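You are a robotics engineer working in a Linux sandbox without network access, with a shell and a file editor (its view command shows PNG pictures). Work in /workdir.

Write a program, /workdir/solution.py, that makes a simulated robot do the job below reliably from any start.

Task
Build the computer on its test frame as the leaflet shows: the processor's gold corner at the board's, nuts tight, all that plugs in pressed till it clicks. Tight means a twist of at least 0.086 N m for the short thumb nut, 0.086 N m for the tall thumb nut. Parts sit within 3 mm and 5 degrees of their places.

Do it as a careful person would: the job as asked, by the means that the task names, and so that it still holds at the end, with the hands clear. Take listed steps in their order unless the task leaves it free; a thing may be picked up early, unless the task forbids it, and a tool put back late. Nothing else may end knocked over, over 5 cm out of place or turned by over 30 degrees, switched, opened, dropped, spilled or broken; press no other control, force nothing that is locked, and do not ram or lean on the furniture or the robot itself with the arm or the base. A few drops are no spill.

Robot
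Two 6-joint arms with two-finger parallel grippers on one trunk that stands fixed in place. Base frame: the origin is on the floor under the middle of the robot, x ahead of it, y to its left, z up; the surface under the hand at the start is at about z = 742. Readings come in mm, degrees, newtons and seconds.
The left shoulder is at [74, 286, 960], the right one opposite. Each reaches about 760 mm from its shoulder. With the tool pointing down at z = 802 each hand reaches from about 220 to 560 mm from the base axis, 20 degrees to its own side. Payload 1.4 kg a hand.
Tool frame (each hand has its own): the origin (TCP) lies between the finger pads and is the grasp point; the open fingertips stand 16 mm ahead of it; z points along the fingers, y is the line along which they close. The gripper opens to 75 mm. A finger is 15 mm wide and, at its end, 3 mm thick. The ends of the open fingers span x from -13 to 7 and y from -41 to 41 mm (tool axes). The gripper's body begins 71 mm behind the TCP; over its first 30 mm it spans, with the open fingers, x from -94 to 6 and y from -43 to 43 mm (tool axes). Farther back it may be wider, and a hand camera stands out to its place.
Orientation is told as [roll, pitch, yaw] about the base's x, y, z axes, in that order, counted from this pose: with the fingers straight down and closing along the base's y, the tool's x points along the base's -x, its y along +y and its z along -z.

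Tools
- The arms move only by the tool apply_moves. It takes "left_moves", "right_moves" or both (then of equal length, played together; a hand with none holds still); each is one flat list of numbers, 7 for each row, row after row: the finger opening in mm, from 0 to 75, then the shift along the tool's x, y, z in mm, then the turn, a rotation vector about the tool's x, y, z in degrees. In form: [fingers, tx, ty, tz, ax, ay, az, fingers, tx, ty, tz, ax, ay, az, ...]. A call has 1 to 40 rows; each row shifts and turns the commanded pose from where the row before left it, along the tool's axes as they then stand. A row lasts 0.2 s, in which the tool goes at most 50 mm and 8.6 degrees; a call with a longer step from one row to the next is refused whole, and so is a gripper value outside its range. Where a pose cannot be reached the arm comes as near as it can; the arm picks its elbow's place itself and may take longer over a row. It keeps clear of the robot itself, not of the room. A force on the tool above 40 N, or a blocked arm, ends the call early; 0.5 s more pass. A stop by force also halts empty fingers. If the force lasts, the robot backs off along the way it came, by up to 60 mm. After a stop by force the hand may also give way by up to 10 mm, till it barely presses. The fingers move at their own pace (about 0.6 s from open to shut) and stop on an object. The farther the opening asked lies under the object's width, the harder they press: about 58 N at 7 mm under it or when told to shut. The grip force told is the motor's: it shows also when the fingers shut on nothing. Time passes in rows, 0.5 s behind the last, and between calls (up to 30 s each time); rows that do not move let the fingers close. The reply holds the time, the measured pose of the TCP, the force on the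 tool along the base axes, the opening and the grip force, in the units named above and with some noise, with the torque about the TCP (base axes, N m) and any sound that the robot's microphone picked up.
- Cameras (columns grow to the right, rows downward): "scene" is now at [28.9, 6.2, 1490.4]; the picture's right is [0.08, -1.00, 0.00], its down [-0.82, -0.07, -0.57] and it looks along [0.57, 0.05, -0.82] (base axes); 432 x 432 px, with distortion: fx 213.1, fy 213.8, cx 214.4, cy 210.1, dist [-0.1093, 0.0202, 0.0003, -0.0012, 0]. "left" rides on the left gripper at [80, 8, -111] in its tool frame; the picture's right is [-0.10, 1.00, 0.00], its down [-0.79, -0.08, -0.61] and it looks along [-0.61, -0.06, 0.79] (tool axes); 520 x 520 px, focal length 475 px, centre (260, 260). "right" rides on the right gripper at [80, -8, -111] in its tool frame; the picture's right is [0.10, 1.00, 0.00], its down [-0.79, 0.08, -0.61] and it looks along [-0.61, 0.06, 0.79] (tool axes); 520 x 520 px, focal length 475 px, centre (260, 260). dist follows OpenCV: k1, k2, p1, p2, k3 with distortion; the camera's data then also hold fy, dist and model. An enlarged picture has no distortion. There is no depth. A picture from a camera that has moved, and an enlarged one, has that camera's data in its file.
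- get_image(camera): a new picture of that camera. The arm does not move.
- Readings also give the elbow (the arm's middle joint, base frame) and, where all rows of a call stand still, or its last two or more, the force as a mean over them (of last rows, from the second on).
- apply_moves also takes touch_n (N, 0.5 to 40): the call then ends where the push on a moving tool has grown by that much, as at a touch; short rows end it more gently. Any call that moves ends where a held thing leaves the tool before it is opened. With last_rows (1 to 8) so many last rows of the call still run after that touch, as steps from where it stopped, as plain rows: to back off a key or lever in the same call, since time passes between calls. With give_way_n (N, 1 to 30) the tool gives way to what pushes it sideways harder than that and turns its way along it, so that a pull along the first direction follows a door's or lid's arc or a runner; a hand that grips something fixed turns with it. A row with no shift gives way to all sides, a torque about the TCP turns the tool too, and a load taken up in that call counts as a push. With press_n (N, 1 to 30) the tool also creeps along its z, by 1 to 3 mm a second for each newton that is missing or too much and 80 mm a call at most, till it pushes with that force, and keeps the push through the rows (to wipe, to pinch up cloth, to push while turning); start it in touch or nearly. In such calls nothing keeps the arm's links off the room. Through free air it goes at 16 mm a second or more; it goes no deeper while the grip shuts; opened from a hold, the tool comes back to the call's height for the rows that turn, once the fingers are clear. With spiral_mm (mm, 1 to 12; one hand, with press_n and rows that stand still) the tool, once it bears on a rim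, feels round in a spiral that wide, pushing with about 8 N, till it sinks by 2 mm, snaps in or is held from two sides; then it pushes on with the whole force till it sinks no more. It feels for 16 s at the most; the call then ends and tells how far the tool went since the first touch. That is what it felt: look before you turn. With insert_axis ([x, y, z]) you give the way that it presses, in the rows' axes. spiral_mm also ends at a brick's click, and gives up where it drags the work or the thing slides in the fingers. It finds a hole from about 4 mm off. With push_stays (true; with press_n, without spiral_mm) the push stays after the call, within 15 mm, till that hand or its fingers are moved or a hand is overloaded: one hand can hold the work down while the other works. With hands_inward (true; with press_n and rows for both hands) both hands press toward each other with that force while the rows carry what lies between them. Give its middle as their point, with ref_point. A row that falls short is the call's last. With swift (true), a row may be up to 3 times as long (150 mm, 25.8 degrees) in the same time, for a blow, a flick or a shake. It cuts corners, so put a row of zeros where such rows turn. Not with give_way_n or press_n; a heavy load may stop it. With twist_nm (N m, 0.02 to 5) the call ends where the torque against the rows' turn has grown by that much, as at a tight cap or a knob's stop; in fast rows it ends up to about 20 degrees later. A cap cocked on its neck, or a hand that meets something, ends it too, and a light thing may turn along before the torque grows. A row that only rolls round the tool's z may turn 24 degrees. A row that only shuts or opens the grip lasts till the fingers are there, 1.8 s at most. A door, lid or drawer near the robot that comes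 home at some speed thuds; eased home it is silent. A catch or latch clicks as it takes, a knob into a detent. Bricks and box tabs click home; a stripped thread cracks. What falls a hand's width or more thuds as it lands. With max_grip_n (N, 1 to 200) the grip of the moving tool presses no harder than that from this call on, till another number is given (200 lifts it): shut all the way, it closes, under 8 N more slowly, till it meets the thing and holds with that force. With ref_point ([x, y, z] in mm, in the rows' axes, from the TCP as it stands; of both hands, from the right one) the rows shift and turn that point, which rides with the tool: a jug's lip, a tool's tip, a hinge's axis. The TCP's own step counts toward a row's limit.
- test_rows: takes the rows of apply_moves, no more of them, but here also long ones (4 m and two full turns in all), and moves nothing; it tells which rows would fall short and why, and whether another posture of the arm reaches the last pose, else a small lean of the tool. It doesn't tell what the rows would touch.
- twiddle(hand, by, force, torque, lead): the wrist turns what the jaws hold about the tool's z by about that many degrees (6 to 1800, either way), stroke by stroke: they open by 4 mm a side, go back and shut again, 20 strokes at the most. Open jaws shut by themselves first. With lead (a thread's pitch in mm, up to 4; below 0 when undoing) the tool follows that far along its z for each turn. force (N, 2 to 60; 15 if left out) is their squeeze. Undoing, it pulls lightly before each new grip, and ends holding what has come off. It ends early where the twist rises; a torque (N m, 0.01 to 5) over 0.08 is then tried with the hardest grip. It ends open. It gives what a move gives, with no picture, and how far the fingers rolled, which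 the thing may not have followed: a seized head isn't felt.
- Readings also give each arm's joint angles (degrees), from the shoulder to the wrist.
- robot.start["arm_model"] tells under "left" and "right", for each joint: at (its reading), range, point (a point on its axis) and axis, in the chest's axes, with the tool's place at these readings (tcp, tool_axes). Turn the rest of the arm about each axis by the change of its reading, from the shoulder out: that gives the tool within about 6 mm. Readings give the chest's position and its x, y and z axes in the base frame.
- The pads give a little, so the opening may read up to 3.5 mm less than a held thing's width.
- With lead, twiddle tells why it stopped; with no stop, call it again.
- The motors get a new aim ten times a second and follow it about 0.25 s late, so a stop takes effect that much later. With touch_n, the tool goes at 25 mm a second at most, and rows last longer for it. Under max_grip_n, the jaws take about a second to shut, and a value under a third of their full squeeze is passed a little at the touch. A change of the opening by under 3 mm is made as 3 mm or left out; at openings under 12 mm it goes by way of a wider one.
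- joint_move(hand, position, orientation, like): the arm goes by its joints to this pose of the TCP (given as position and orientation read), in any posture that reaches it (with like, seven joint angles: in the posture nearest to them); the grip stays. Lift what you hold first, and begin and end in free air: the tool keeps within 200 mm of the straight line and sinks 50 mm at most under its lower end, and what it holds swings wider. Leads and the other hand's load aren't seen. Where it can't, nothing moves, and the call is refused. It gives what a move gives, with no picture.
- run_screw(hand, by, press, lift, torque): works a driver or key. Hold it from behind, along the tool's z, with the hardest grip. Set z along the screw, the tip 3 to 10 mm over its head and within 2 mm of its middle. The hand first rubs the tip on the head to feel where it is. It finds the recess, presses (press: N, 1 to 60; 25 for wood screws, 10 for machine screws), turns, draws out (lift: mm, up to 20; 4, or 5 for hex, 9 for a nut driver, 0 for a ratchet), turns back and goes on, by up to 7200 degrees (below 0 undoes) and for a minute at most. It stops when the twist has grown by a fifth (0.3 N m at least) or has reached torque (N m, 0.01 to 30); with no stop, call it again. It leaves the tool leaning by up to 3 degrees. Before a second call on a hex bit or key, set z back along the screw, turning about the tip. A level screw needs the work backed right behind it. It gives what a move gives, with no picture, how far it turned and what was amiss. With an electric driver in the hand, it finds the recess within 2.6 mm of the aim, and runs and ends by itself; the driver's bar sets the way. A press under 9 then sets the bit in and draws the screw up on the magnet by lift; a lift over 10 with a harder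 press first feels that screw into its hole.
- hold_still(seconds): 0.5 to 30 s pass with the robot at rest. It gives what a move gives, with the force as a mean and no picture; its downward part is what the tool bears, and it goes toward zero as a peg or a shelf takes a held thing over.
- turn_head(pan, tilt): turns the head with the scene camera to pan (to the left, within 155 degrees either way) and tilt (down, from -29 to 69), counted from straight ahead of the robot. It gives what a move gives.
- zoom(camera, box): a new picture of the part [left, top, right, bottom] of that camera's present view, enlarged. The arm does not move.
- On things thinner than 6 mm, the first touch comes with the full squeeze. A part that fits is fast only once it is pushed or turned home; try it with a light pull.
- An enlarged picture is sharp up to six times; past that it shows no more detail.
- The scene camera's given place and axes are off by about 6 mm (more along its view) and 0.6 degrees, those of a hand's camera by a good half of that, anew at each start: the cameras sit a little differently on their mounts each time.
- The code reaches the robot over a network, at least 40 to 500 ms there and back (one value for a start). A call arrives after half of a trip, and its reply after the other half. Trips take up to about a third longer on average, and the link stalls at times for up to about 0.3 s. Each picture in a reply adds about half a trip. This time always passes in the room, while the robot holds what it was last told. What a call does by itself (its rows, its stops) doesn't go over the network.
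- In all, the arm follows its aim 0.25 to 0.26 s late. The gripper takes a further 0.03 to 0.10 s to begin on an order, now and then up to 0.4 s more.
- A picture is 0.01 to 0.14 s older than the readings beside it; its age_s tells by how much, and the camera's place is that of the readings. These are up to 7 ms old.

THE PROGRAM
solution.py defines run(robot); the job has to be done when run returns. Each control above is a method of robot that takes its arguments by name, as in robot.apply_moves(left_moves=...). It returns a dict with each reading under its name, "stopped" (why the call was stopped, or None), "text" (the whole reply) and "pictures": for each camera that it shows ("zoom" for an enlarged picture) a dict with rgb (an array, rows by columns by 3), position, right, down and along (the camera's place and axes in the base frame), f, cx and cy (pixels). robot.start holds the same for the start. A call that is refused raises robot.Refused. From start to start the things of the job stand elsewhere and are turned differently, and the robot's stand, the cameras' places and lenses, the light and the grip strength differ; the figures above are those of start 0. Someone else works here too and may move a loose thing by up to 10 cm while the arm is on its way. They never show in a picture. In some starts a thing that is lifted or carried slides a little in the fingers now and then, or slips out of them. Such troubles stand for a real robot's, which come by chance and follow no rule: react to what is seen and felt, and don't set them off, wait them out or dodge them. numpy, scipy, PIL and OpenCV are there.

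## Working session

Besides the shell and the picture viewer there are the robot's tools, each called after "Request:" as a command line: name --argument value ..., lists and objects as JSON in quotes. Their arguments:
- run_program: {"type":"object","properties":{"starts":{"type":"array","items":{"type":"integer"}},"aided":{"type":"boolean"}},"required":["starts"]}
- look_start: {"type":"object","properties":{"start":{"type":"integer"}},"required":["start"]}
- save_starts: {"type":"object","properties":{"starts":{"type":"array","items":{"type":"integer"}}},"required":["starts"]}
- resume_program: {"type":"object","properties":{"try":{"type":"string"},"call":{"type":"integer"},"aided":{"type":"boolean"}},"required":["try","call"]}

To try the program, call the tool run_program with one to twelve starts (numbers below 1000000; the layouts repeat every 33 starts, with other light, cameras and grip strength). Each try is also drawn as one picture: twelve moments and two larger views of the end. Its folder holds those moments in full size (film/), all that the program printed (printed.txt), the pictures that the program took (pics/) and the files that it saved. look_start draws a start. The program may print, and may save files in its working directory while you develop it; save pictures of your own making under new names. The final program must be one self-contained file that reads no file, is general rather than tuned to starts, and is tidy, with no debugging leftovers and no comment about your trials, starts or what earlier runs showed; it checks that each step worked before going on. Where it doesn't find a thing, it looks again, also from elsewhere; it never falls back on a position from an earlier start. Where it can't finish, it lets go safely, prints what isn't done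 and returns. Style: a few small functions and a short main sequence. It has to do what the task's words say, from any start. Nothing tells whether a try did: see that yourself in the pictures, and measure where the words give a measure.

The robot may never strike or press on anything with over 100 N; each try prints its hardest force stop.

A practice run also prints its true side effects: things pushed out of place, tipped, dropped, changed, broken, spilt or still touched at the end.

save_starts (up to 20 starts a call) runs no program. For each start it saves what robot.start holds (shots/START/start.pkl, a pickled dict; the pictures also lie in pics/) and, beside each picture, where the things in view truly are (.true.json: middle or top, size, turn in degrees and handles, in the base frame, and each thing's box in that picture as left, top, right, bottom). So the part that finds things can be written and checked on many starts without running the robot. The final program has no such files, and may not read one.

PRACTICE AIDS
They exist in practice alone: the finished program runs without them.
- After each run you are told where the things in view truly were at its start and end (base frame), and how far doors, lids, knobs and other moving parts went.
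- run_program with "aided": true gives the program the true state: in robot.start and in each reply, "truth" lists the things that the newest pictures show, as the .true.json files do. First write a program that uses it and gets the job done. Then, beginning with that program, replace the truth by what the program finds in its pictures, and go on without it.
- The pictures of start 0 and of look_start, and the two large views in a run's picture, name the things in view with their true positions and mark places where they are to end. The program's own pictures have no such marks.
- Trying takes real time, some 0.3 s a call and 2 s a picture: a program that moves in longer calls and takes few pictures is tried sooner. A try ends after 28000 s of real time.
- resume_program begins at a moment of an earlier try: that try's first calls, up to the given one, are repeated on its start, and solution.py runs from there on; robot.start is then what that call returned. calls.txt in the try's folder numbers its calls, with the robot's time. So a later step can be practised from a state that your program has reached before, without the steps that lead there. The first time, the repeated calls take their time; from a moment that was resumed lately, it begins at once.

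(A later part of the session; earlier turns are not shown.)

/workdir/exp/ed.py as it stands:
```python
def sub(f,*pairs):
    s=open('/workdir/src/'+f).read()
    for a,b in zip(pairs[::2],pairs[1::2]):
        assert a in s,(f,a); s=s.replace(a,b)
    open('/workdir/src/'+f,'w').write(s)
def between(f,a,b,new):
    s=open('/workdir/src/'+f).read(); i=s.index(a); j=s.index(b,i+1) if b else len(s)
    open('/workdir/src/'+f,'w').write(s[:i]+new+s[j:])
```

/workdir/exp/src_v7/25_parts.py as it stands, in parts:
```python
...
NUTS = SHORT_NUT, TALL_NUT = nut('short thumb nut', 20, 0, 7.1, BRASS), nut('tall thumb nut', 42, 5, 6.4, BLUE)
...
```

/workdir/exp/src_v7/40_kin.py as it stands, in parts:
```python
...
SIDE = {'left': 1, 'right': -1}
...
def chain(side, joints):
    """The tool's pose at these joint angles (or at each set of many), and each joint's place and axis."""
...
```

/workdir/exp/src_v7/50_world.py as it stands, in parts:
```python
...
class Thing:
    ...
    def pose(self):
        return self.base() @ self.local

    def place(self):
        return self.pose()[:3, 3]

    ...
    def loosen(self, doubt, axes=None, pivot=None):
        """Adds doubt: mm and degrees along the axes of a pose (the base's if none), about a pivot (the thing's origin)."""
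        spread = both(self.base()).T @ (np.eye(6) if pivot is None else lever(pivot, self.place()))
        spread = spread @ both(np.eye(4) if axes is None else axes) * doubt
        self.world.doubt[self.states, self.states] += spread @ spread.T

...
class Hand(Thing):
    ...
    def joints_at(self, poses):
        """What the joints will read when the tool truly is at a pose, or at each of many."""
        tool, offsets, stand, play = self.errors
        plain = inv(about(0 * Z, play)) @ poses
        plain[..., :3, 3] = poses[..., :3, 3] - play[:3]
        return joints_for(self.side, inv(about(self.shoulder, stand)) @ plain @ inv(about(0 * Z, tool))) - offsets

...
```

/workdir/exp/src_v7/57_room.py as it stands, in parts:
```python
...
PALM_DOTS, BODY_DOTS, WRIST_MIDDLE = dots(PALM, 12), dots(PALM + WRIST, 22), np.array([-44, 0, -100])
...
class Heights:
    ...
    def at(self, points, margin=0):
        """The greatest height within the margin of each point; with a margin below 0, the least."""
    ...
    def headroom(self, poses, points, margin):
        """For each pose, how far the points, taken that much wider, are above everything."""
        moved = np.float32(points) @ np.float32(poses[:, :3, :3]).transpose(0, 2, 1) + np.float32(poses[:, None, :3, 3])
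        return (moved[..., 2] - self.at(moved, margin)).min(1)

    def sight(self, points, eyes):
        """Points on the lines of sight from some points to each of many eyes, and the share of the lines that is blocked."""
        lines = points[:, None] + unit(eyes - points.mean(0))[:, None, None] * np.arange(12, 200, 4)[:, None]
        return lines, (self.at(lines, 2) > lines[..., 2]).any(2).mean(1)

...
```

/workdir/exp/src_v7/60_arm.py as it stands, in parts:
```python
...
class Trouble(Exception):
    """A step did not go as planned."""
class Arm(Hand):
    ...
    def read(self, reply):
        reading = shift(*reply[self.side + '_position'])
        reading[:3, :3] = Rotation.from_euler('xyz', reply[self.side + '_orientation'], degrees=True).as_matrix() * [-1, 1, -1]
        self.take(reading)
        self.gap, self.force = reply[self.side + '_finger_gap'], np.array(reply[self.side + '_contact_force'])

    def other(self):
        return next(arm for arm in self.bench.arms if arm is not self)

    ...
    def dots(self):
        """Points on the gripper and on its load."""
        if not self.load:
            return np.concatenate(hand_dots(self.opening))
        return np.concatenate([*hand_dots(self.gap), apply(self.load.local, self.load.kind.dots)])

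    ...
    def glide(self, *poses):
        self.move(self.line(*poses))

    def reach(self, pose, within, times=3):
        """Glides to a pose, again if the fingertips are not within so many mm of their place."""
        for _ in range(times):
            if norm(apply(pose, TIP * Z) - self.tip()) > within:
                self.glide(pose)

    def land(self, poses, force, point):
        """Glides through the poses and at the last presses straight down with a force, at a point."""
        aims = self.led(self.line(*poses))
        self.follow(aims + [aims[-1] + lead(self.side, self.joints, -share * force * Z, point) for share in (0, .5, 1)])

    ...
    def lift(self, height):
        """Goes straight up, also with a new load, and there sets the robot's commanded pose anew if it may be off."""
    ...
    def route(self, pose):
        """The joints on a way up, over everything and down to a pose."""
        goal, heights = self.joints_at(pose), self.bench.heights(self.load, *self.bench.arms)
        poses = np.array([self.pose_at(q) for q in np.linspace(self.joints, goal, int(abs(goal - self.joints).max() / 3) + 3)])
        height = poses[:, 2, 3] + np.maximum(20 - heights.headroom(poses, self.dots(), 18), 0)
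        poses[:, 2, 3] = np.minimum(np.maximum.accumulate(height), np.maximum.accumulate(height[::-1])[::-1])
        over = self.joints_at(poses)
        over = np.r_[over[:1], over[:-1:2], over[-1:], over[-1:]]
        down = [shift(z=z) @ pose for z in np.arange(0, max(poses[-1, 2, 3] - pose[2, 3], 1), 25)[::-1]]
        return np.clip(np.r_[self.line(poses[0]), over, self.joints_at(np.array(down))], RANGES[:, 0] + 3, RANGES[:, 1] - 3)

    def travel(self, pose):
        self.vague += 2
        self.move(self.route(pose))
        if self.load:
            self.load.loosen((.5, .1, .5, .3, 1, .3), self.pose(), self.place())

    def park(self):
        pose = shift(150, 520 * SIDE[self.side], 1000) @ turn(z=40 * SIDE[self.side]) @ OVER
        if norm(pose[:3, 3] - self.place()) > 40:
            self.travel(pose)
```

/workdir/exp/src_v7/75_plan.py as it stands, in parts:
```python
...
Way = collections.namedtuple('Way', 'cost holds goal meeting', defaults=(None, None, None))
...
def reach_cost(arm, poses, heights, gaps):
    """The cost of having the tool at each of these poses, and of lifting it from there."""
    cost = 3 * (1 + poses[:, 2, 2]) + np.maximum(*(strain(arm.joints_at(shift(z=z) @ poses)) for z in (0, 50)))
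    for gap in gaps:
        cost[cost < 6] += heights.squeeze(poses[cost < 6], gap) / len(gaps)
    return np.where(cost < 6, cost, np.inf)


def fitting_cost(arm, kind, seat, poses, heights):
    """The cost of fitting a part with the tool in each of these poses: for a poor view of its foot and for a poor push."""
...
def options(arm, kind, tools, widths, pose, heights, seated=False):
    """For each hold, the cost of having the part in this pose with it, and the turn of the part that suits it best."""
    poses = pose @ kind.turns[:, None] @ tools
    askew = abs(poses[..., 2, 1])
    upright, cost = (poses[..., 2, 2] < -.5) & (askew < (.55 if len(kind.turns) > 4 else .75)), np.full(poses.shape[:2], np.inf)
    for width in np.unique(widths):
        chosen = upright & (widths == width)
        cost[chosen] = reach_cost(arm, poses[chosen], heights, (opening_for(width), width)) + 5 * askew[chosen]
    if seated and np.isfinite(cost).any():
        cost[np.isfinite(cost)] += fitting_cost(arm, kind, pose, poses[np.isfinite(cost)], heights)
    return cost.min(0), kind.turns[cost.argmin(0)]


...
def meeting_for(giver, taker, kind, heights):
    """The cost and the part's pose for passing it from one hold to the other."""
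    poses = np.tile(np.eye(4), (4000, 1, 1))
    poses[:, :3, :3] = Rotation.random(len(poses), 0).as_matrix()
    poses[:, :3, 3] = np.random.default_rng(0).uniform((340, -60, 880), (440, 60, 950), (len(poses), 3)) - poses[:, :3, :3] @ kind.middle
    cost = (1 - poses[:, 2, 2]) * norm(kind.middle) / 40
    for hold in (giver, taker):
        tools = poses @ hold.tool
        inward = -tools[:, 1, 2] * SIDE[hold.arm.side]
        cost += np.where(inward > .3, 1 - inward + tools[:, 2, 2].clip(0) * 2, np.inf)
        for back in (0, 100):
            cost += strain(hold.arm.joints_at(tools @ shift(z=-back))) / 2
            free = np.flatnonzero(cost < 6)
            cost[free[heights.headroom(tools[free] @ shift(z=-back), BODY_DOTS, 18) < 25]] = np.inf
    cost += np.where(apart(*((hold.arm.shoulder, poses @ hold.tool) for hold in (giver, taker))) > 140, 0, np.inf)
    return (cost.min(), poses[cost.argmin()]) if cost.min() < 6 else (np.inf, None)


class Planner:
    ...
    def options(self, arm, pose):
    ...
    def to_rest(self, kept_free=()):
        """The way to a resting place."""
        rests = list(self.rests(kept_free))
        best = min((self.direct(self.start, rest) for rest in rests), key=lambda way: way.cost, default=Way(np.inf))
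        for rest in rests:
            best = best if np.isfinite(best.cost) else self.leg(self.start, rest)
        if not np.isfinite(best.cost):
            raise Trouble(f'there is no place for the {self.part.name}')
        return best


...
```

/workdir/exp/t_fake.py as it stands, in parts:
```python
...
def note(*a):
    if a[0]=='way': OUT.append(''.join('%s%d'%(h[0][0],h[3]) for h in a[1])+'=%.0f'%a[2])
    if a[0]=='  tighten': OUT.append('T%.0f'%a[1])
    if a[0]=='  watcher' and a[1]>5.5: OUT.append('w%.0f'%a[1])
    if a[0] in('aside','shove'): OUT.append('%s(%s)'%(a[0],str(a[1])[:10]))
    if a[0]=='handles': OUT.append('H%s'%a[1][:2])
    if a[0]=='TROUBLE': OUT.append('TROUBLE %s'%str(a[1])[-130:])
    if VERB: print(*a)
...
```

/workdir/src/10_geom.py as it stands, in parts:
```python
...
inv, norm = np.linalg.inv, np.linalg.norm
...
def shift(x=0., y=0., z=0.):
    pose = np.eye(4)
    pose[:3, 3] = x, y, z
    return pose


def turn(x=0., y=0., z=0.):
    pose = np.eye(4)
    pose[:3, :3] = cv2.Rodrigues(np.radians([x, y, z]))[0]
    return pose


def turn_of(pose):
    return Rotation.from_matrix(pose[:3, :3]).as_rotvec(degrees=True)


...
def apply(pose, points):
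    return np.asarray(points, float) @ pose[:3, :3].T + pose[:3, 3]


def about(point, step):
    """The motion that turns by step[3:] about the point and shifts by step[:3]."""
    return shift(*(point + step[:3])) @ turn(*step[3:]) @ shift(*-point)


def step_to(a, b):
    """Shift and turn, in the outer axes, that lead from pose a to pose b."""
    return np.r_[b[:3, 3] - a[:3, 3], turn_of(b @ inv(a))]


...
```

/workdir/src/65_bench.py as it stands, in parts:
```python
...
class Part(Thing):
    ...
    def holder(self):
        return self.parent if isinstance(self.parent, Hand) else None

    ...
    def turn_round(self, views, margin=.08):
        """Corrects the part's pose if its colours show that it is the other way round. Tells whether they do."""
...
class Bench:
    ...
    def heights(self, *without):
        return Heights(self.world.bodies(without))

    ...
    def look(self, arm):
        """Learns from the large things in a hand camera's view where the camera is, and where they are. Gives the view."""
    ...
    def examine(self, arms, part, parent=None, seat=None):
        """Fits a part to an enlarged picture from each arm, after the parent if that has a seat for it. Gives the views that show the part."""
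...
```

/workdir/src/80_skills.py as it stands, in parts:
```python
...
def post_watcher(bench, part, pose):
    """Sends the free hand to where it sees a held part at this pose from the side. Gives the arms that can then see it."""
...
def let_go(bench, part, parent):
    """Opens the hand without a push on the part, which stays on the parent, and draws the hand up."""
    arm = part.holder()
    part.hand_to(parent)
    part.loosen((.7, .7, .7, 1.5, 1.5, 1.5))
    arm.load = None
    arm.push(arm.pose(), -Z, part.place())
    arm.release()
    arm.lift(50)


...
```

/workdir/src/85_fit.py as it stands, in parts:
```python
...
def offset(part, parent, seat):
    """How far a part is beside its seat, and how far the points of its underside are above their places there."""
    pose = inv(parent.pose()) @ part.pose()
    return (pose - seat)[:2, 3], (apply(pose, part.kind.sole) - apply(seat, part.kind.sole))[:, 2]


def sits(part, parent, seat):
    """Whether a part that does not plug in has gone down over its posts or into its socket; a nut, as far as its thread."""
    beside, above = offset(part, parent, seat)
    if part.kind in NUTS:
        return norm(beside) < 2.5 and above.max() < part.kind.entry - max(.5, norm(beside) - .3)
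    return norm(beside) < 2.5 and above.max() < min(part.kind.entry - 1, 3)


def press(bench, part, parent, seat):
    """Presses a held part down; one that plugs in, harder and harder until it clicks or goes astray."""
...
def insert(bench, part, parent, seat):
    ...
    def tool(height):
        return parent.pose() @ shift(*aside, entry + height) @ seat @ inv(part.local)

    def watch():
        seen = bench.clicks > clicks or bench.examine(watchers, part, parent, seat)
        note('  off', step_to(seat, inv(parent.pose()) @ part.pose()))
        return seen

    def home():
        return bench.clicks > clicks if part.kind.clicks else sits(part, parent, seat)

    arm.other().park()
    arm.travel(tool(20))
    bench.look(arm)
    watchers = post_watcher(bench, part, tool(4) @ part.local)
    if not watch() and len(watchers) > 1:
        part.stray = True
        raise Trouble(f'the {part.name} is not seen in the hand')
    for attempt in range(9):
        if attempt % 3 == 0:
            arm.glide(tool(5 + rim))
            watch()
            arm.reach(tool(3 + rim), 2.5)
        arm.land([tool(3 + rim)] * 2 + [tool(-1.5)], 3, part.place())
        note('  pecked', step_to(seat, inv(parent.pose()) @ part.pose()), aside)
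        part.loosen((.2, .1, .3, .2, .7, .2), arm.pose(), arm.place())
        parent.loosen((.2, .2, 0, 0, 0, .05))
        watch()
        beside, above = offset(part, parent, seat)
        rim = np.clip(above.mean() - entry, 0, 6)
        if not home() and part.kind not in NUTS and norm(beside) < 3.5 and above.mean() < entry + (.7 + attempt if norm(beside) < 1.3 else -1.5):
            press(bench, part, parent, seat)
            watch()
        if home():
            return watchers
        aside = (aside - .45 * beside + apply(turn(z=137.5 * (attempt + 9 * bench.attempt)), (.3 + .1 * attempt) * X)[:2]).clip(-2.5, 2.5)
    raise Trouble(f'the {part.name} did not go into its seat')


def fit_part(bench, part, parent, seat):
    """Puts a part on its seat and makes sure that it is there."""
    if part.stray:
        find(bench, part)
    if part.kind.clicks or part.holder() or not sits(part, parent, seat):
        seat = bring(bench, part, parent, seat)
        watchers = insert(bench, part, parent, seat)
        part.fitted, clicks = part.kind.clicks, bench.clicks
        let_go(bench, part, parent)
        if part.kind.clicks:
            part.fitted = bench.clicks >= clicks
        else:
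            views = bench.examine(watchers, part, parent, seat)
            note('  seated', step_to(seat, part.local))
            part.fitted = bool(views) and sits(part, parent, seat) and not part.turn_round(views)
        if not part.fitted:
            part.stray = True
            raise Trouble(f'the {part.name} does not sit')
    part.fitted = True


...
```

```bash
cd /workdir; cat src/30_vision.py src/55_search.py
```

```text
# ---------------------------------------------------------------- seeing: shapes fitted to the edges in pictures

class View:
    """A picture with its camera, that camera's pose and the pose that the robot tells for it."""

    def __init__(self, picture, camera):
        u, _, v = np.linalg.svd(np.stack([picture[k] for k in ('right', 'down', 'along')], 1))
        self.told = shift(*picture['position'])
        self.told[:3, :3] = u @ v
        self.camera, self.pose, self.placed = camera, camera.pose(), False
        self.f, self.centre = picture['f'], np.array([picture['cx'], picture['cy']]) + PIXEL
        self.rgb = cv2.GaussianBlur(np.float32(picture['rgb']), (0, 0), .7)
        self.size = np.array(self.rgb.shape[1::-1])

    def project(self, points):
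        p = (points - self.pose[:3, 3]) @ self.pose[:3, :3]
        return self.centre + self.f * p[..., :2] / np.maximum(p[..., 2:], 1.), p[..., 2]

    def rays(self, pixels):
        flat = (np.asarray(pixels) - self.centre) / self.f
        return np.concatenate([flat, np.ones_like(flat[..., :1])], -1) @ self.pose[:3, :3].T

    def on_level(self, pixels, z):
        rays = self.rays(pixels)
        return self.pose[:3, 3] + rays * (z - self.pose[2, 3]) / rays[..., 2:]

    def shows(self, pixels, margin=2):
        return ((pixels > margin) & (pixels < self.size - 1 - margin)).all(-1)


PIXEL = -.5


def read_at(image, pixels):
    return cv2.remap(image, np.float32(pixels), None, cv2.INTER_LINEAR, borderMode=cv2.BORDER_REPLICATE)


def cast(view, scene, pixels):
    """Depth, number of the body and colour that the scene, a list of (solids, pose), shows at these pixels."""
    rays = view.rays(pixels)
    nearness, owner, colour = np.zeros(len(rays)), np.full(len(rays), -1), np.zeros((len(rays), 3))
    for number, (solids, pose) in enumerate(scene):
        eye, local = apply(inv(pose), view.pose[:3, 3]), rays @ pose[:3, :3]
        corners, depth = view.project(apply(pose, [solid.box for solid in solids]))
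        low, high, cut = corners.min(1), corners.max(1), depth.min(1) <= 1
        overlaps = ((low <= pixels.max(0)) & (high >= pixels.min(0))).all(1)
        for k in np.flatnonzero((depth.max(1) > 1) & (cut | overlaps)):
            solid, (u, v) = solids[k], pixels.T
            chosen = np.flatnonzero(cut[k] | (u >= low[k, 0]) & (u <= high[k, 0]) & (v >= low[k, 1]) & (v <= high[k, 1]))
            side = solid.planes[:, :3] @ eye + solid.planes[:, 3] + 1e-9
            if not len(chosen) or side.max() < 0:
                continue
            w = -(solid.planes[:, :3] / side[:, None]) @ local[chosen].T
            front = w[side > 0]
            hit = front.min(0) > np.maximum(w[side < 0].max(0), nearness[chosen])
            up = (solid.planes[side > 0, :3] @ pose[2, :3])[front[:, hit].argmin(0)]
            chosen = chosen[hit]
            nearness[chosen], owner[chosen] = front[:, hit].min(0), number
            colour[chosen] = solid.colour * (.7 + .3 * up[:, None])
    return 1 / np.maximum(nearness, 1e-5), owner, colour


def outline(view, bodies, others=(), spacing=5.):
    """Points on the bodies' visible edges, with each edge's normal in the picture, the colours on both sides,
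    whether both are known, and whether the normal points out of the body (1), into it (-1) or neither."""
    ends, who = [], []
    for number, (solids, pose) in enumerate(bodies):
        eye = apply(inv(pose), view.pose[:3, 3])
        for solid in solids:
            edge = solid.points[solid.edges]
            front = (solid.faces * (eye - edge[:, :1])).sum(2) > 0
            sharp = (solid.faces[:, 0] * solid.faces[:, 1]).sum(1) < .7
            keep = (front[:, 0] != front[:, 1]) | (front[:, 0] & sharp)
            ends.append(apply(pose, edge[keep]))
            who += [number] * keep.sum()
    ends, who = np.concatenate(ends), np.array(who)
    depth, span = np.maximum(view.project(ends)[1].mean(1), 60), ends[:, 1] - ends[:, 0]
    count = np.cumsum((norm(np.cross(span, unit(ends.mean(1) - view.pose[:3, 3])), axis=1) + .1 * norm(span, axis=1)) * view.f / depth / spacing)
    marks = np.arange(.5, count[-1])
    index = np.searchsorted(count, marks)
    part = 1 - (count[index] - marks) / np.diff(count, prepend=0)[index]
    points = ends[index, 0] + part[:, None] * span[index]
    pixels, depth = view.project(points)
    tangent = view.project(points + .1 * unit(span[index]))[0] - pixels
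    keep = view.shows(pixels) & (depth > 20) & (norm(tangent, axis=1) > .03 * view.f / np.maximum(depth, 20))
    if not keep.any():
        return np.zeros((0, 3)), np.zeros((0, 2)), np.zeros((2, 0, 3)), np.zeros(0, bool), np.zeros(0)
    points, pixels, depth, who = points[keep], pixels[keep], depth[keep], who[index][keep]
    normals = unit(tangent[keep])[:, ::-1] * [1, -1]
    far, owner, colour = (v.reshape(2, len(points), *v.shape[1:]) for v in cast(
        view, list(bodies) + list(others), np.concatenate([pixels - 1.2 * normals, pixels + 1.2 * normals])))
    slack = 1 + 6 * depth / view.f
    hidden = (far < depth - 3 * slack).any(0) | ((owner != who) & (owner >= 0) & (far < depth - slack)).any(0)
    inside = (owner == who) & (abs(far - depth) < 3 * slack)
    keep = ~hidden & inside.any(0) & (norm(colour[1] - colour[0], axis=1) > 8)
    return points[keep], normals[keep], colour[:, keep], (owner >= 0).all(0)[keep], [1., -1] @ inside[:, keep]


def edge_evidence(view, pixels, normals, colours, known, reach):
    """Along each normal, the offsets of the picture's edges and how well each suits the expected colours."""
    offsets = np.arange(-reach - 2., reach + 3)
    strip = read_at(view.rgb, pixels[:, None] + offsets[:, None] * normals[:, None])
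    change = (strip[:, 2:] - strip[:, :-2]) / (12 + (strip[:, 2:] + strip[:, :-2]).mean(2, keepdims=True) * .06)
    expected = unit(colours[1] - colours[0])[:, None]
    size, fitting = norm(change, axis=2), (change * expected).sum(2)
    strength = np.where(known[:, None], np.maximum(.7 * fitting + .3 * size, .25 * size), size)
    before, here, after = strength[:, :-2], strength[:, 1:-1], strength[:, 2:]
    peak = (here > before) & (here >= after)
    fine = .5 * (after - before) / np.maximum(2 * here - before - after, 1e-6)
    return offsets[2:-2] + peak * fine, peak * here ** 2 / (here ** 2 + .5)


def slopes(view, points, normals, pivot):
    """How far each edge moves in the picture per mm of shift and per degree of turn about the pivot."""
    pixels, depth = view.project(points)
    push = np.c_[view.f * normals, -((pixels - view.centre) * normals).sum(1)] / depth[:, None] @ view.pose[:3, :3].T
    return np.c_[push, np.radians(np.cross(points - pivot, push))]


def fit(view, bodies, others, pivot, spread, reaches, start, spacing):
    """The motion about the pivot that lays the bodies on their edges, its information matrix and each edge's support.

    The spread is the covariance of that motion beforehand. The bodies may look a little thicker or thinner than they are."""
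    prior = np.diag([0] * 6 + [SWELL ** -2.]) + np.pad(inv(spread), (0, 1))
    total, information, support = np.zeros(6) if start is None else start, prior, np.zeros(0)
    for reach in reaches:
        motion = about(pivot, total)
        points, normals, colours, known, outward = outline(view, [(s, motion @ p) for s, p in bodies], others, spacing)
        if len(points) < 5:
            return total, inv(spread), np.zeros(0)
        pixels, depth = view.project(points)
        slope = np.c_[slopes(view, points, normals, pivot + total[:3]), outward * view.f / depth]
        offsets, quality = edge_evidence(view, pixels, normals, colours, known, reach)
        step, rows = np.zeros(7), np.arange(len(points))
        for width in np.geomspace(reach * .7, max(1., reach / 5), 8):
            weight = quality / (1 + ((offsets - (slope @ step)[:, None]) / width) ** 2) ** 2
            best = weight.argmax(1)
            support = weight[rows, best]
            weighted = slope.T * support / (width ** 2 * max(2, len(rows) / 100))
            information = weighted @ slope + prior
            step = np.linalg.solve(information, weighted @ offsets[rows, best] - prior[:, :6] @ total)
        total = np.r_[total[:3] + step[:3], turn_of(turn(*step[3:6]) @ turn(*total[3:]))]
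    return total, inv(inv(information)[:6, :6]), support


def orientation_field(view, blur):
    """Per pixel, the doubled angle of the edge there as a vector that is the longer the clearer the edge."""
    gx, gy = (cv2.Sobel(view.rgb, cv2.CV_32F, *d) / (48 + .24 * view.rgb.mean(2, keepdims=True)) for d in ((1, 0), (0, 1)))
    xx, yy, xy = (gx * gx).sum(2), (gy * gy).sum(2), (gx * gy).sum(2)
    return cv2.GaussianBlur(np.dstack([xx - yy, 2 * xy]) / (xx + yy + 1)[..., None], (0, 0), blur)


def colour_match(seen, expected):
    """From 0 to 1, how well colours agree when light and shade are allowed for."""
    seen, expected = np.log(seen + 25), np.log(expected + 25)
    gap = seen - expected
    level = gap.mean(-1)
    return np.exp(-((gap - level[..., None]) ** 2).sum(-1) / .12 - level ** 2 / .5)


def slide(field, pixels, weights, reach):
    """The mean of weights times field over the pixels, for every shift of them by up to reach."""
    padded = np.pad(field, ((reach, reach), (reach, reach), (0, 0)))
    total = np.zeros((2 * reach + 1, 2 * reach + 1), np.float32)
    for (u, v), w in zip(np.rint(pixels).astype(int), np.float32(weights)):
        total += padded[v:v + 2 * reach + 1, u:u + 2 * reach + 1] @ w
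    return total / max(len(pixels), 1)


def candidates(view, points, normals, pivot, spread, reach, count):
    """The likeliest motions about the pivot, from sliding these edges over the picture and turning them as is most in doubt."""
    field, found = orientation_field(view, 2.), []
    slope = np.array([slopes(view, points, np.tile(d, (len(points), 1)), pivot) for d in np.eye(2)])
    slope, warp = np.concatenate(slope), np.concatenate(slope - slope.mean(1, keepdims=True))
    gain = np.linalg.solve(slope.T @ slope / len(slope) + inv(spread), slope.T / len(slope))
    root = np.linalg.cholesky(spread)
    _, sizes, modes = np.linalg.svd(warp @ root / len(points) ** .5, full_matrices=False)
    notch, turns = root @ modes[0] * 6 / sizes[0], min(int(sizes[0] / 2.4 + .5), 12)
    for start in notch * np.arange(-turns, turns + 1)[:, None]:
        pixels = view.project(apply(about(pivot, start), points))[0]
        seen = view.shows(pixels)
        x, y = (normals[seen] @ turn(z=-start[3:] @ view.pose[:3, 2])[:2, :2]).T
        score = slide(field, pixels[seen], np.c_[x * x - y * y, 2 * x * y], reach)
        for v, u in np.argwhere((score == cv2.dilate(score, np.ones((9, 9)))) & (score > max(.6 * score.max(), 0))):
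            step = start + gain @ np.repeat([u - reach, v - reach], len(points))
            found.append((score[v, u] * (1 - .3 * np.hypot(u - reach, v - reach) ** 2 / reach ** 2), step))
    return [step for _, step in sorted(found, key=lambda f: -f[0])[:count]]


def locate(view, bodies, others, pivot, spread):
    """Like fit, with a search first where the bodies may be more than a few pixels from where they are expected."""
    points, normals, *_ = outline(view, bodies, others)
    if len(points) < 6:
        return np.zeros(6), inv(spread), np.zeros(0)
    every = slice(None, None, 1 + len(points) // 250)
    slope = slopes(view, points[every], normals[every], pivot)
    reach = int(min(2.8 * np.percentile((slope @ spread * slope).sum(1), 90) ** .5, 110))
    starts = [None] + (candidates(view, points[every], normals[every], pivot, spread, reach, 3) if reach > 8 else [])
    spacing = np.clip(len(points) / 30, 2.5, 7)
    tries = [fit(view, bodies, others, pivot, spread, (8, 5), start, spacing) for start in starts]
    best = max(tries, key=lambda t: t[2].sum() / max(len(t[2]), 3.5 * len(points) / spacing) - .003 * t[0] @ inv(spread) @ t[0])
    return fit(view, bodies, others, pivot, spread, (4, 3), best[0], min(spacing, 4))


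# ---------------------------------------------------------------- searching for things whose place is not known

def mosaic(pictures, camera):
    """One view made of enlarged pictures of one camera."""
    views = [View(picture, camera) for picture in pictures]
    corners = np.concatenate([([(0, 0), view.size - 1] - view.centre) / view.f for view in views]) * views[0].f
    low, high = corners.min(0), corners.max(0)
    grid = np.stack(np.meshgrid(*map(np.arange, low, high)), -1) / views[0].f
    rgb = np.zeros((*grid.shape[:2], 3), np.uint8)
    for view, picture in zip(views, pictures):
        pixels = view.centre + view.f * grid
        rgb[view.shows(pixels, 0)] = read_at(picture['rgb'], pixels)[view.shows(pixels, 0)]
    return View({**pictures[0], 'rgb': rgb, 'cx': -low[0] - PIXEL, 'cy': -low[1] - PIXEL}, camera)


def find_mat(view):
    """The pose of the mat's front left corner."""
    points = np.stack(np.meshgrid(np.arange(100, 800, 2.), np.arange(-800, 800, 2.), TABLE_TOP, indexing='ij'), -1)[:, :, 0]
    red, green, blue = np.moveaxis(read_at(view.rgb, view.project(points)[0]), 2, 0)
    mask = (blue > 1.35 * red + 5) & (green > 1.2 * red)
    mask = cv2.morphologyEx(np.uint8(mask & (blue > .6 * np.median(blue[mask]))), cv2.MORPH_OPEN, np.ones((2, 2)))
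    first, last = points[mask.sum(1) > 45, 0, 0][[0, -1]]
    filled = mask[abs(points[:, 0, 0] - first - MAT_DEPTH / 2) < MAT_DEPTH / 2].sum(0) > 12
    right = np.convolve(2. * filled - 1 + filled, np.ones(MAT_WIDTH // 2), 'valid').argmax()
    return shift(first if first > CHEST_FRONT + 30 else min(first, last - MAT_DEPTH - 39), points[0, right, 1] + MAT_WIDTH, TABLE_TOP)


class Looks:
    """A shape as points on its surface, with their normals, weights and colours, and points on its edges."""

    def __init__(self, solids, folds=1):
        random, faces, seams = np.random.default_rng(0), [], []
        for solid in solids:
            hull = ConvexHull(solid.points)
            corners, ends = solid.points[hull.simplices], solid.points[solid.edges]
            area = np.cumsum(norm(np.cross(corners[:, 1] - corners[:, 0], corners[:, 2] - corners[:, 0]), axis=1) / 2)
            count = int(area[-1] ** .5 * min(2.5, 8 / len(solids) + .3)) + 1
            face = np.searchsorted(area, (np.arange(count) + .5) / count * area[-1])
            points = (random.dirichlet(np.ones(3), count)[..., None] * corners[face]).sum(1)
            faces.append(np.c_[points, hull.equations[face, :3], np.tile([area[-1] / count, *solid.colour], (count, 1))])
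            seams.append(np.c_[ends[:, 0], ends[:, 1] - ends[:, 0], solid.faces[:, 0], solid.faces[:, 1]])
        faces, seams = np.concatenate(faces), np.concatenate(seams)
        faces = random.permutation(faces[distance_to(solids, faces[:, :3] + .03 * faces[:, 3:6]) > 0])
        length = np.cumsum(norm(seams[:, 3:6], axis=1))
        seams = seams[np.searchsorted(length, np.linspace(0, length[-1], 400, endpoint=False))]
        seams[:, :3] += seams[:, 3:6] * (np.arange(400)[:, None] * .618 % 1)
        self.seams = np.float32(random.permutation(seams[distance_to(solids, seams[:, :3] + .05 * (seams[:, 6:9] + seams[:, 9:])) > 0])[:240])
        self.colours, self.which = np.unique(faces[:, 7:], axis=0, return_inverse=True)
        weights = faces[:, 6] / np.bincount(self.which, faces[:, 6])[self.which] ** .6
        self.points, self.normals = np.float32(faces[:, :3]), np.float32(faces[:, 3:6] * weights[:, None])
        self.solids, self.folds, self.size = solids, folds, norm(np.ptp(self.points, axis=0))
        self.middle = np.r_[0, 0, self.points[:, 2].mean()] if folds > 1 else self.points.mean(0)


class Evidence:
    """Tells how much better than the known scene a shape in some pose explains the colours and the edges in a view."""

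    def __init__(self, view, scene):
        self.view, self.scene, self.maps = view, scene, {}
        pixels = np.stack(np.meshgrid(*(np.arange(0., n, 2) for n in view.size)), -1)
        self.depth, owner, colour = (v.reshape(*pixels.shape[:2], *v.shape[1:]) for v in cast(view, scene, pixels.reshape(-1, 2)))
        seen, self.mm = view.rgb[::2, ::2], view.f / np.median(self.depth[owner >= 0]) / 2
        light = (colour.sum(2) > 300) & (colour[..., 2] > 150) & (seen.sum(2) > 0)
        self.seen = seen * np.clip(np.median(colour[light].sum(1) / seen[light].sum(1)), .7, 1.7) if light.sum() > 99 else seen
        points = view.pose[:3, 3] + view.rays(pixels) * self.depth[..., None]
        shade = Heights([body for body in scene if body[0] not in (PALM, *FINGERS)]).at(points, 6) > points[..., 2] + 3
        match = np.maximum(colour_match(self.seen, colour), shade * colour_match(self.seen, colour * .35))
        self.explained = np.where(seen.sum(2) == 0, 1, np.where(owner < 0, .5, match))
        known = cv2.morphologyEx(np.float32(colour), cv2.MORPH_GRADIENT, np.ones((3, 3))).max(2) > 15
        self.edges = orientation_field(view, 1.)[::2, ::2] * np.float32(1 - .8 * known)[..., None]
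        stripes = (norm(cv2.GaussianBlur(self.edges, (0, 0), max(2 * self.mm, 3)), axis=2) / .35) ** 4
        self.edges, self.explained = self.edges / (1 + stripes[..., None]), self.explained / (1 + stripes)
        self.seen += (cv2.GaussianBlur(self.seen, (0, 0), 1.2 * self.mm) - self.seen) * (stripes / (1 + stripes))[..., None]

    def colours(self, looks):
        """For each colour of a shape, how well it suits each pixel: in itself and against the known scene, taken together."""
        if looks not in self.maps:
            self.maps[looks] = np.float32([colour_match(self.seen, colour * .9) - .7 * self.explained for colour in looks.colours])
        return self.maps[looks]

    def cells(self, local):
        """For points in the camera's axes, their cells in the maps and whether they are in sight."""
        u, v = ((self.view.centre[k] + self.view.f * local[k] / np.maximum(local[2], 1)) / 2 + .5 for k in (0, 1))
        inside = (u >= 0) & (v >= 0) & (u < self.depth.shape[1]) & (v < self.depth.shape[0])
        cells = np.int32(v * inside) * self.depth.shape[1] + np.int32(u * inside)
        return cells, inside & (local[2] < self.depth.ravel()[cells] + 4)

    def suggests(self, looks, points):
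        """How much unexplained colour of the shape, and how many unexplained edges, there are round each point."""
        cells, seen = self.cells(apply(inv(self.view.pose), points + 8 * Z).T)
        odd = (self.colours(looks).max(0) - .3 * self.explained).clip(0) + norm(self.edges, axis=2)
        return seen * cv2.blur(odd, (int(looks.size / 3 * self.mm) + 1,) * 2).ravel()[cells]

    def score(self, looks, poses, blur, share=1.):
        """For each pose, sums for the colours and for the edges, blurred by so many mm, and their weights."""
        poses = np.float32(inv(self.view.pose) @ poses)
        turns, places = poses[:, :3, :3].transpose(1, 0, 2), poses[:, :3, 3].T[..., None]
        eyes, count, seams = -(turns * places).sum(0), int(len(looks.points) * share), looks.seams[:int(len(looks.seams) * share)]

        def facing(points, normals):
            return eyes @ normals.T - (points * normals).sum(1)

        cells, seen = self.cells(turns @ looks.points[:count].T + places)
        weight = facing(looks.points[:count], looks.normals[:count]).clip(0) / norm(eyes, axis=1, keepdims=True)
        gain = self.colours(looks).reshape(len(looks.colours), -1)[looks.which[:count], cells]
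        sums = [(gain * weight * seen).sum(1), (weight * (.4 + .6 * seen)).sum(1)]
        if blur not in self.maps:
            width = max(blur * self.mm, .5)
            self.maps[blur] = cv2.GaussianBlur(self.edges, (0, 0), width).reshape(-1, 2).T * np.float32(np.hypot(1, width))
        (x, y, z), (dx, dy, dz) = local, _ = turns @ seams[:, :3].T + places, turns @ seams[:, 3:6].T
        (cells, seen), a, b = self.cells(local), y * dz - z * dy, z * dx - x * dz
        first, second = facing(seams[:, :3], seams[:, 6:9]) > 0, facing(seams[:, :3], seams[:, 9:]) > 0
        weight = (first != second) + np.float32(.5) * (first & ((seams[:, 6:9] * seams[:, 9:]).sum(1) < .7) & second)
        gain = ((self.maps[blur][0][cells] * (a * a - b * b) + self.maps[blur][1][cells] * 2 * a * b) / (a * a + b * b + 1e-3)).clip(-.3, .7)
        return np.array(sums + [(gain * weight * seen).sum(1), (weight * (.4 + .6 * seen)).sum(1)])


def rate(evidence, looks, poses, blur, share=1.):
    """For each pose, how well the colours and how well the edges speak for it in all the views."""
    sums = np.hstack([sum(e.score(looks, poses[k:k + 1000], blur, share) for e in evidence) for k in range(0, len(poses), 1000)])
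    return sums[0] / (sums[1].mean() + 1e-6) + sums[2] / (sums[3] + 1e-6)


def jitter(random, poses, pivot, doubt):
    """The poses, each shifted and turned at random about a point of the shape."""
    steps, places = random.normal(size=(len(poses), 6)) * doubt, poses[:, :3, :3] @ pivot + poses[:, :3, 3]
    moved = poses.copy()
    moved[:, :3, :3] = Rotation.from_rotvec(steps[:, 3:], degrees=True).as_matrix() @ poses[:, :3, :3]
    moved[:, :3, 3] = places + steps[:, :3] - moved[:, :3, :3] @ pivot
    return moved


def distinct(poses, scores, looks, gap, count):
    """The best poses, no two of which are alike, and not all in one neighbourhood."""
    poses, scores, chosen = poses[np.argsort(-scores)[:3000]], -np.sort(-scores)[:3000], []
    marks = poses[:, :3, :3] @ (looks.middle + looks.size / 4 * np.r_[[Z, -Z]]).T + poses[:, :3, 3:]
    while len(chosen) < count and scores.max() > -np.inf:
        k = scores.argmax()
        chosen.append(poses[k])
        spin = abs(np.angle((poses[:, :3, 0] @ poses[k, :3, :2] @ [1, 1j]) ** looks.folds)) / looks.folds
        away = norm(marks - marks[k], axis=1).max(1)
        scores = np.where(np.maximum(away, spin * looks.size / 3) > gap, scores - 2 / count * (away < 2 * looks.size), -np.inf)
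    return np.array(chosen)


def seek(evidence, looks, poses, doubt, unlikely, known=(), tries=6):
    """Improves the best of many poses by trial, then fits them and the known ones to the edges. Gives the best merit and its pose.

    unlikely gives a penalty for each of some poses."""
    random, found = np.random.default_rng(0), []
    for level, (fine, count) in enumerate(((1, 150), (.6, 60), (.35, 25), (.2, tries))):
        scores = rate(evidence, looks, poses, fine * looks.size / 30, 1 if level else .35) - unlikely(poses)
        best = distinct(poses, scores, looks, looks.size / 12 + doubt[0] * (count == tries), count)
        poses = np.r_[best, jitter(random, np.repeat(best, 3000 // count, 0), looks.middle, fine * np.array(doubt))]
    for pose in [*known, *best]:
        spread, supports, sums = np.diag(np.square(doubt)) / 4, [], 0
        for e in evidence:
            pivot = apply(pose, looks.middle)
            motion, information, support = locate(e.view, [(looks.solids, pose)], e.scene, pivot, spread)
            pose, spread = about(pivot, motion) @ pose, inv(information) + np.diag([2] * 3 + [.1] * 3)
            supports, sums = supports + list(support), sums + e.score(looks, pose[None], looks.size / 100)[:, 0]
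        merit = (sums[::2] / np.maximum(sums[1::2], 1e-6)).sum() - unlikely(pose[None])[0]
        found.append((merit * sum(supports) / (len(supports) + 5), pose))
    return max(found, key=lambda f: f[0])


def favour(view, scene, solids, pose, other):
    """How much better the colours in a view suit a shape in the other pose, at each pixel where the two poses differ."""
    corners = view.project(apply(pose, np.concatenate([solid.box for solid in solids])))[0].clip(0, view.size - 1)
    pixels = np.stack(np.meshgrid(*np.linspace(corners.min(0), corners.max(0), 40).T), -1)
    (_, owner, first), (_, _, second) = (cast(view, [(solids, p), *scene], pixels.reshape(-1, 2)) for p in (pose, other))
    seen, differ = read_at(view.rgb, pixels).reshape(-1, 3), (owner == 0) & (norm(first - second, axis=1) > 80)
    return list((colour_match(seen, second) - colour_match(seen, first))[differ])


def grid(x0, x1, y0, y1, step, z=0.):
    return np.stack(np.meshgrid(np.arange(x0, x1, step), np.arange(y0, y1, step), z), -1).reshape(-1, 3)
```

```bash
cd /workdir; for r in runs/02[4-7]*; do [ -f $r/trace.txt ] && awk -v r=$(basename $r) '$3=="STEP"{s=$4} $3=="twin" && s==4 {printf "%s[%s] %s:%s  ", (n++?"":r" "), $1, $4, $5} $3=="way" && s==4 {printf " WAY "} $3=="TROUBLE" && s==4 {printf " TR "} /snap/ && s==4 {printf " SNAP "} END{print ""}' $r/trace.txt; done
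```

```text
025_start14 [501] 217:-0.76  [532] 163:-0.8   WAY [535] 0:0.0  [556] 120:-0.32   WAY [559] 113:-0.7   SNAP 
025_start18 [325] 112:0.27   WAY [328] 277:-0.34  [352] 1:-0.01   WAY [355] 0:0.0   TR  WAY  TR  WAY [493] 207:-0.54   WAY [496] 0:0.0   SNAP 
025_start19 [386] 111:-0.29   WAY [390] 115:-0.55   SNAP 
025_start2 [405] 123:-0.08   WAY [409] 116:0.65   TR [429] 97:-0.26   WAY [434] 97:-0.45   SNAP 




027_start14 [465] 212:-0.37   WAY [468] 91:-0.62   SNAP 
027_start18 [344] 107:0.11   WAY [347] 292:-0.29   SNAP 
027_start2 [435] 132:-0.01   WAY [438] 258:0.15   TR  WAY  TR  WAY [620] 462:-0.86   WAY [623] 395:-0.87   SNAP 
```

```bash
cd /workdir; cat > /tmp/e.py <<'EOF'
exec(open('/workdir/exp/ed.py').read())
sub('57_room.py',"""    def sight(self, points, eyes):""","""    def wrist_room(self, arm, poses):
        \"\"\"For each pose of an arm's tool, how far the motor that stands out from its wrist is above everything.\"\"\"
        _, places, axes = chain(arm.side, arm.joints_at(poses))
        motors = places[:, 4] + 75 * SIDE[arm.side] * axes[:, 4]
        return motors[:, 2] - 40 - self.at(motors, 40)

    def sight(self, points, eyes):""")
sub('60_arm.py',"height = poses[:, 2, 3] + np.maximum(20 - heights.headroom(poses, self.dots(), 18), 0)",
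"height = poses[:, 2, 3] + np.maximum(20 - heights.headroom(poses, self.dots(), 18), 10 - heights.wrist_room(self, poses)).clip(0)")
sub('75_plan.py',"""    for gap in gaps:
        cost[cost < 6] += heights.squeeze""","""    cost[cost < 6] += (8 - heights.wrist_room(arm, poses[cost < 6])).clip(0) / 4
    for gap in gaps:
        cost[cost < 6] += heights.squeeze""",
"""            cost[free[heights.headroom(tools[free] @ shift(z=-back), BODY_DOTS, 18) < 25]] = np.inf
""","""            drawn = tools[free] @ shift(z=-back)
            cost[free[(heights.headroom(drawn, BODY_DOTS, 18) < 25) | (heights.wrist_room(hold.arm, drawn) < 10)]] = np.inf
""",
"""    if seated and np.isfinite(cost).any():
        cost[np.isfinite(cost)] += fitting_cost(arm, kind, pose, poses[np.isfinite(cost)], heights)
""","""    free = np.isfinite(cost)
    if seated and free.any():
        cost[free] += fitting_cost(arm, kind, pose, poses[free], heights)
    elif free.any():
        cost[free] += heights.sight(apply(pose, kind.middle)[None] + 5 * Z, (poses[free] @ arm.camera.local)[:, :3, 3])[1]
""",
"""        if not np.isfinite(best.cost):
            raise Trouble(f'there is no place for the {self.part.name}')
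        return best
""","""        if not np.isfinite(best.cost) and self.part.holder():
            best = min((self.righted(rest) for rest in rests), key=lambda way: way.cost, default=best)
        if not np.isfinite(best.cost):
            raise Trouble(f'there is no place for the {self.part.name}')
        return best

    def righted(self, rest):
        \"\"\"The way to a resting place for a part that hangs askew: when it meets the table, it will pivot in the fingers.\"\"\"
        angles = np.arange(-90, 91, 10)
        tools = np.array([self.tools[-1] @ about(8 * Z, np.r_[0 * Z, angle * Y]) for angle in angles])
        cost, turns = options(self.part.holder(), self.kind, tools, self.widths[-1] + 0 * angles, rest, self.heights)
        k = (cost + abs(angles) / 20).argmin()
        return Way(cost[k] + abs(angles[k]) / 20, goal=rest @ turns[k] @ tools[k] @ inv(self.tools[-1]))
""")
sub('80_skills.py',"""    arm = part.holder()
    arm.other().park()
    arm.travel(shift(z=25) @ pose @ inv(part.local))
""","""    arm, sunk = part.holder(), -bench.heights(part, bench.chest, *bench.arms).headroom(pose[None], part.kind.feet, -2)[0]
    arm.other().park()
    arm.travel(shift(z=25 + max(sunk, 0)) @ pose @ inv(part.local))
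""")
between('85_fit.py',"    def watch():","def fit_part","""    def watch():
        views = [] if bench.clicks > clicks else bench.examine(watchers, part, parent, seat)
        note('  off', step_to(seat, inv(parent.pose()) @ part.pose()))
        return views

    def home():
        return bench.clicks > clicks if part.kind.clicks else sits(part, parent, seat)

    arm.other().park()
    arm.travel(tool(20))
    bench.look(arm)
    watchers = post_watcher(bench, part, tool(4) @ part.local)
    views = watch()
    part.stray = not views and len(watchers) > 1
    if part.stray or part.turn_round(views):
        raise Trouble(f'the {part.name} is not in the hand as it should be')
    for attempt in range(9):
        if astray:
            arm.lift(entry + 14 - min(above.min(), entry))
        if astray or attempt % 3 == 0:
            arm.glide(tool(5 + rim))
            watch()
            arm.reach(tool(3 + rim), 2.5)
        arm.land([tool(3 + rim)] * 2 + [tool(-1.5)], 3, part.place())
        note('  pecked', step_to(seat, inv(parent.pose()) @ part.pose()), aside)
        part.loosen((.2, .1, .3, .2, .7, .2), arm.pose(), arm.place())
        parent.loosen((.2, .2, 0, 0, 0, .05))
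        watch()
        beside, above = offset(part, parent, seat)
        rim = np.clip(above.mean() - entry, 0, 6)
        if not home() and part.kind not in NUTS and norm(beside) < 3.5 and above.mean() < entry + (.7 + attempt if norm(beside) < 1.3 else -1.5):
            press(bench, part, parent, seat)
            watch()
        if home():
            return watchers
        if norm(turn_of(inv(grasp) @ part.local)) > 15:
            raise Trouble(f'the {part.name} has turned in the fingers')
        aside = (aside - .45 * beside * (norm(beside) < 5) + apply(turn(z=137.5 * (attempt + 9 * bench.attempt)), (.3 + .1 * attempt) * X)[:2]).clip(-2.5, 2.5)
        beside, above = offset(part, parent, seat)
        astray = norm(beside) > 4 and above.min() < entry - 1
    raise Trouble(f'the {part.name} did not go into its seat')


""")
EOF
python /tmp/e.py; W=220 bash exp/tr.sh 027_start9 126 190 0 | grep -v ' \. ' | head -70; python exp/pk.py 027_start14 1 6 17
```

```text
126 t262 STEP 0 main board
126 t262 STATE 0
126 t262 way [('left', (44.7), array([12 , -2.2, 18.5]), 20)] 5.75 [420.4 68.4 764.2]
134 t278 grasp off [-0.6 0.3 0.5 -0.1 0.1 0.1]
138 t285 watcher 2.18 [101.3 -350.5 120.9]
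142 t293 off [-8.4 18.3 34.5 -26 3.2 1.9]
145 t297 off [-9.1 -1.5 9.1 -1.6 2.1 1.3]
149 t302 pecked [9.1 -1.7 6 -0.1 -1.4 -1.5] [0 0]
151 t302 off [10.8 -2.4 6.3 -1.5 -1.5 -1.4]
152 t306 pecked [9.1 -1.1 6.3 -0.1 -2.1 -1.8] [-2.5 1.1]
154 t306 off [10.4 -1.8 6.3 -2.1 -2.1 -1.8]
155 t309 pecked [11.7 -0.5 6.8 -0.4 -2.2 -2.2] [-2.5 2.2]
157 t309 off [11.9 0.1 6.3 -2 -2.2 -2.2]
160 t312 off [12.7 -1.5 7.1 -2 -2.2 -2.6]
164 t318 pecked [6.8 -1.2 5.9 0 -1.5 -1.6] [-2.5 1.7]
166 t318 off [9.9 -2.1 6.7 -1.7 -1.6 -1.8]
167 t321 pecked [9.2 0 6.6 -0.2 -1.8 -1.8] [-2.5 2.5]
169 t321 off [12.4 3.6 5.9 -1.8 -1.7 -1.7]
170 t325 pecked [10.8 -4.3 6 -0.2 -1.5 -2.2] [-2.5 0.7]
172 t325 off [9.9 -7.2 6.4 -1.6 -1.7 -2.4]
175 t328 off [8.9 -7.6 7.6 -2.1 -1.4 -2.6]
179 t334 pecked [8.6 2.1 6.2 0 -1.2 -1.8] [-2.5 2.5]
181 t334 off [9.6 3.1 6.8 -2.3 -1.4 -1.6]
182 t338 pecked [9.1 4.4 8.8 0.9 -1.8 -1.3] [-2.5 2]
184 t338 off [9.7 4.8 9.1 -4.6 -2 -1.6]
185 t341 pecked [8.3 0.6 8.5 0.6 -1.5 -1.5] [-2.5 -1.1]
187 t341 off [9.5 0.7 8.6 -3.5 -1.7 -2]
187 t341 TROUBLE the main board did not go into its seat
190 t346 aside main board
190 t346 TROUBLE there is no place for the main board

1 short th: 167(-1.4,2.0,30.8|-0.6,2.1,31.5) 170(-2.2,-0.7,12.1|-1.6,0.1,12.5) * 175(-0.2,-4.3,7.0|0.6,-3.9,7.5) * 178(5.9,-0.7,-0.4|6.5,-0.7,0.5) * 181(5.7,2.2,0.1|6.3,2.3,0.5) 184(5.7,2.0,2.9|6.3,2.3,2.5) * 190(-12.1,3.5,0.2|-10.7,3.8,0.5) * 193(-7.2,0.6,0.3|-6.6,0.9,0.5) * 196(-7.1,0.4,0.3|-6.6,0.9,0.5) 199(-9.6,-4.3,15.5|-8.5,-3.2,15.5) * 205(-0.4,-2.4,6.7|0.5,-1.9,7.5) * 208(1.5,-2.5,7.0|2.5,-1.8,7.5) * 211(-0.9,0.4,4.1|0.4,1.1,4.5) S216(-0.9,0.3,4.1|0.4,1.1,4.5) 
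6 coin cel: 556(-0.7,-3.0,24.9|) 559(2.0,-2.8,10.9|) * 563(-1.8,-0.2,5.1|) * 566(-2.7,-0.1,5.0|) * 569(0.7,-0.1,-0.5|) 578(2.1,-0.1,-0.2|) 581(3.8,-0.8,8.1|) * 585(1.2,-1.3,6.6|) * 588(2.4,0.0,1.2|) 597(6.2,-0.2,3.5|) SNAP * 598(4.1,1.2,3.5|) 
17 boot sti: 1187(0.2,-1.2,33.3|) 1190(0.3,1.5,16.3|) * 1193(-2.3,-6.9,11.2|) * 1196(0.4,3.1,11.6|) * 1199(-0.6,1.0,12.1|) 1208(-0.9,1.2,12.2|) 1211(-0.8,2.2,17.2|) * 1215(0.1,-1.8,9.0|) 1224(-0.2,-2.8,2.7|) * 1227(-0.1,-2.6,3.1|) SNAP 1231(0.7,-5.0,-2.5|)
```

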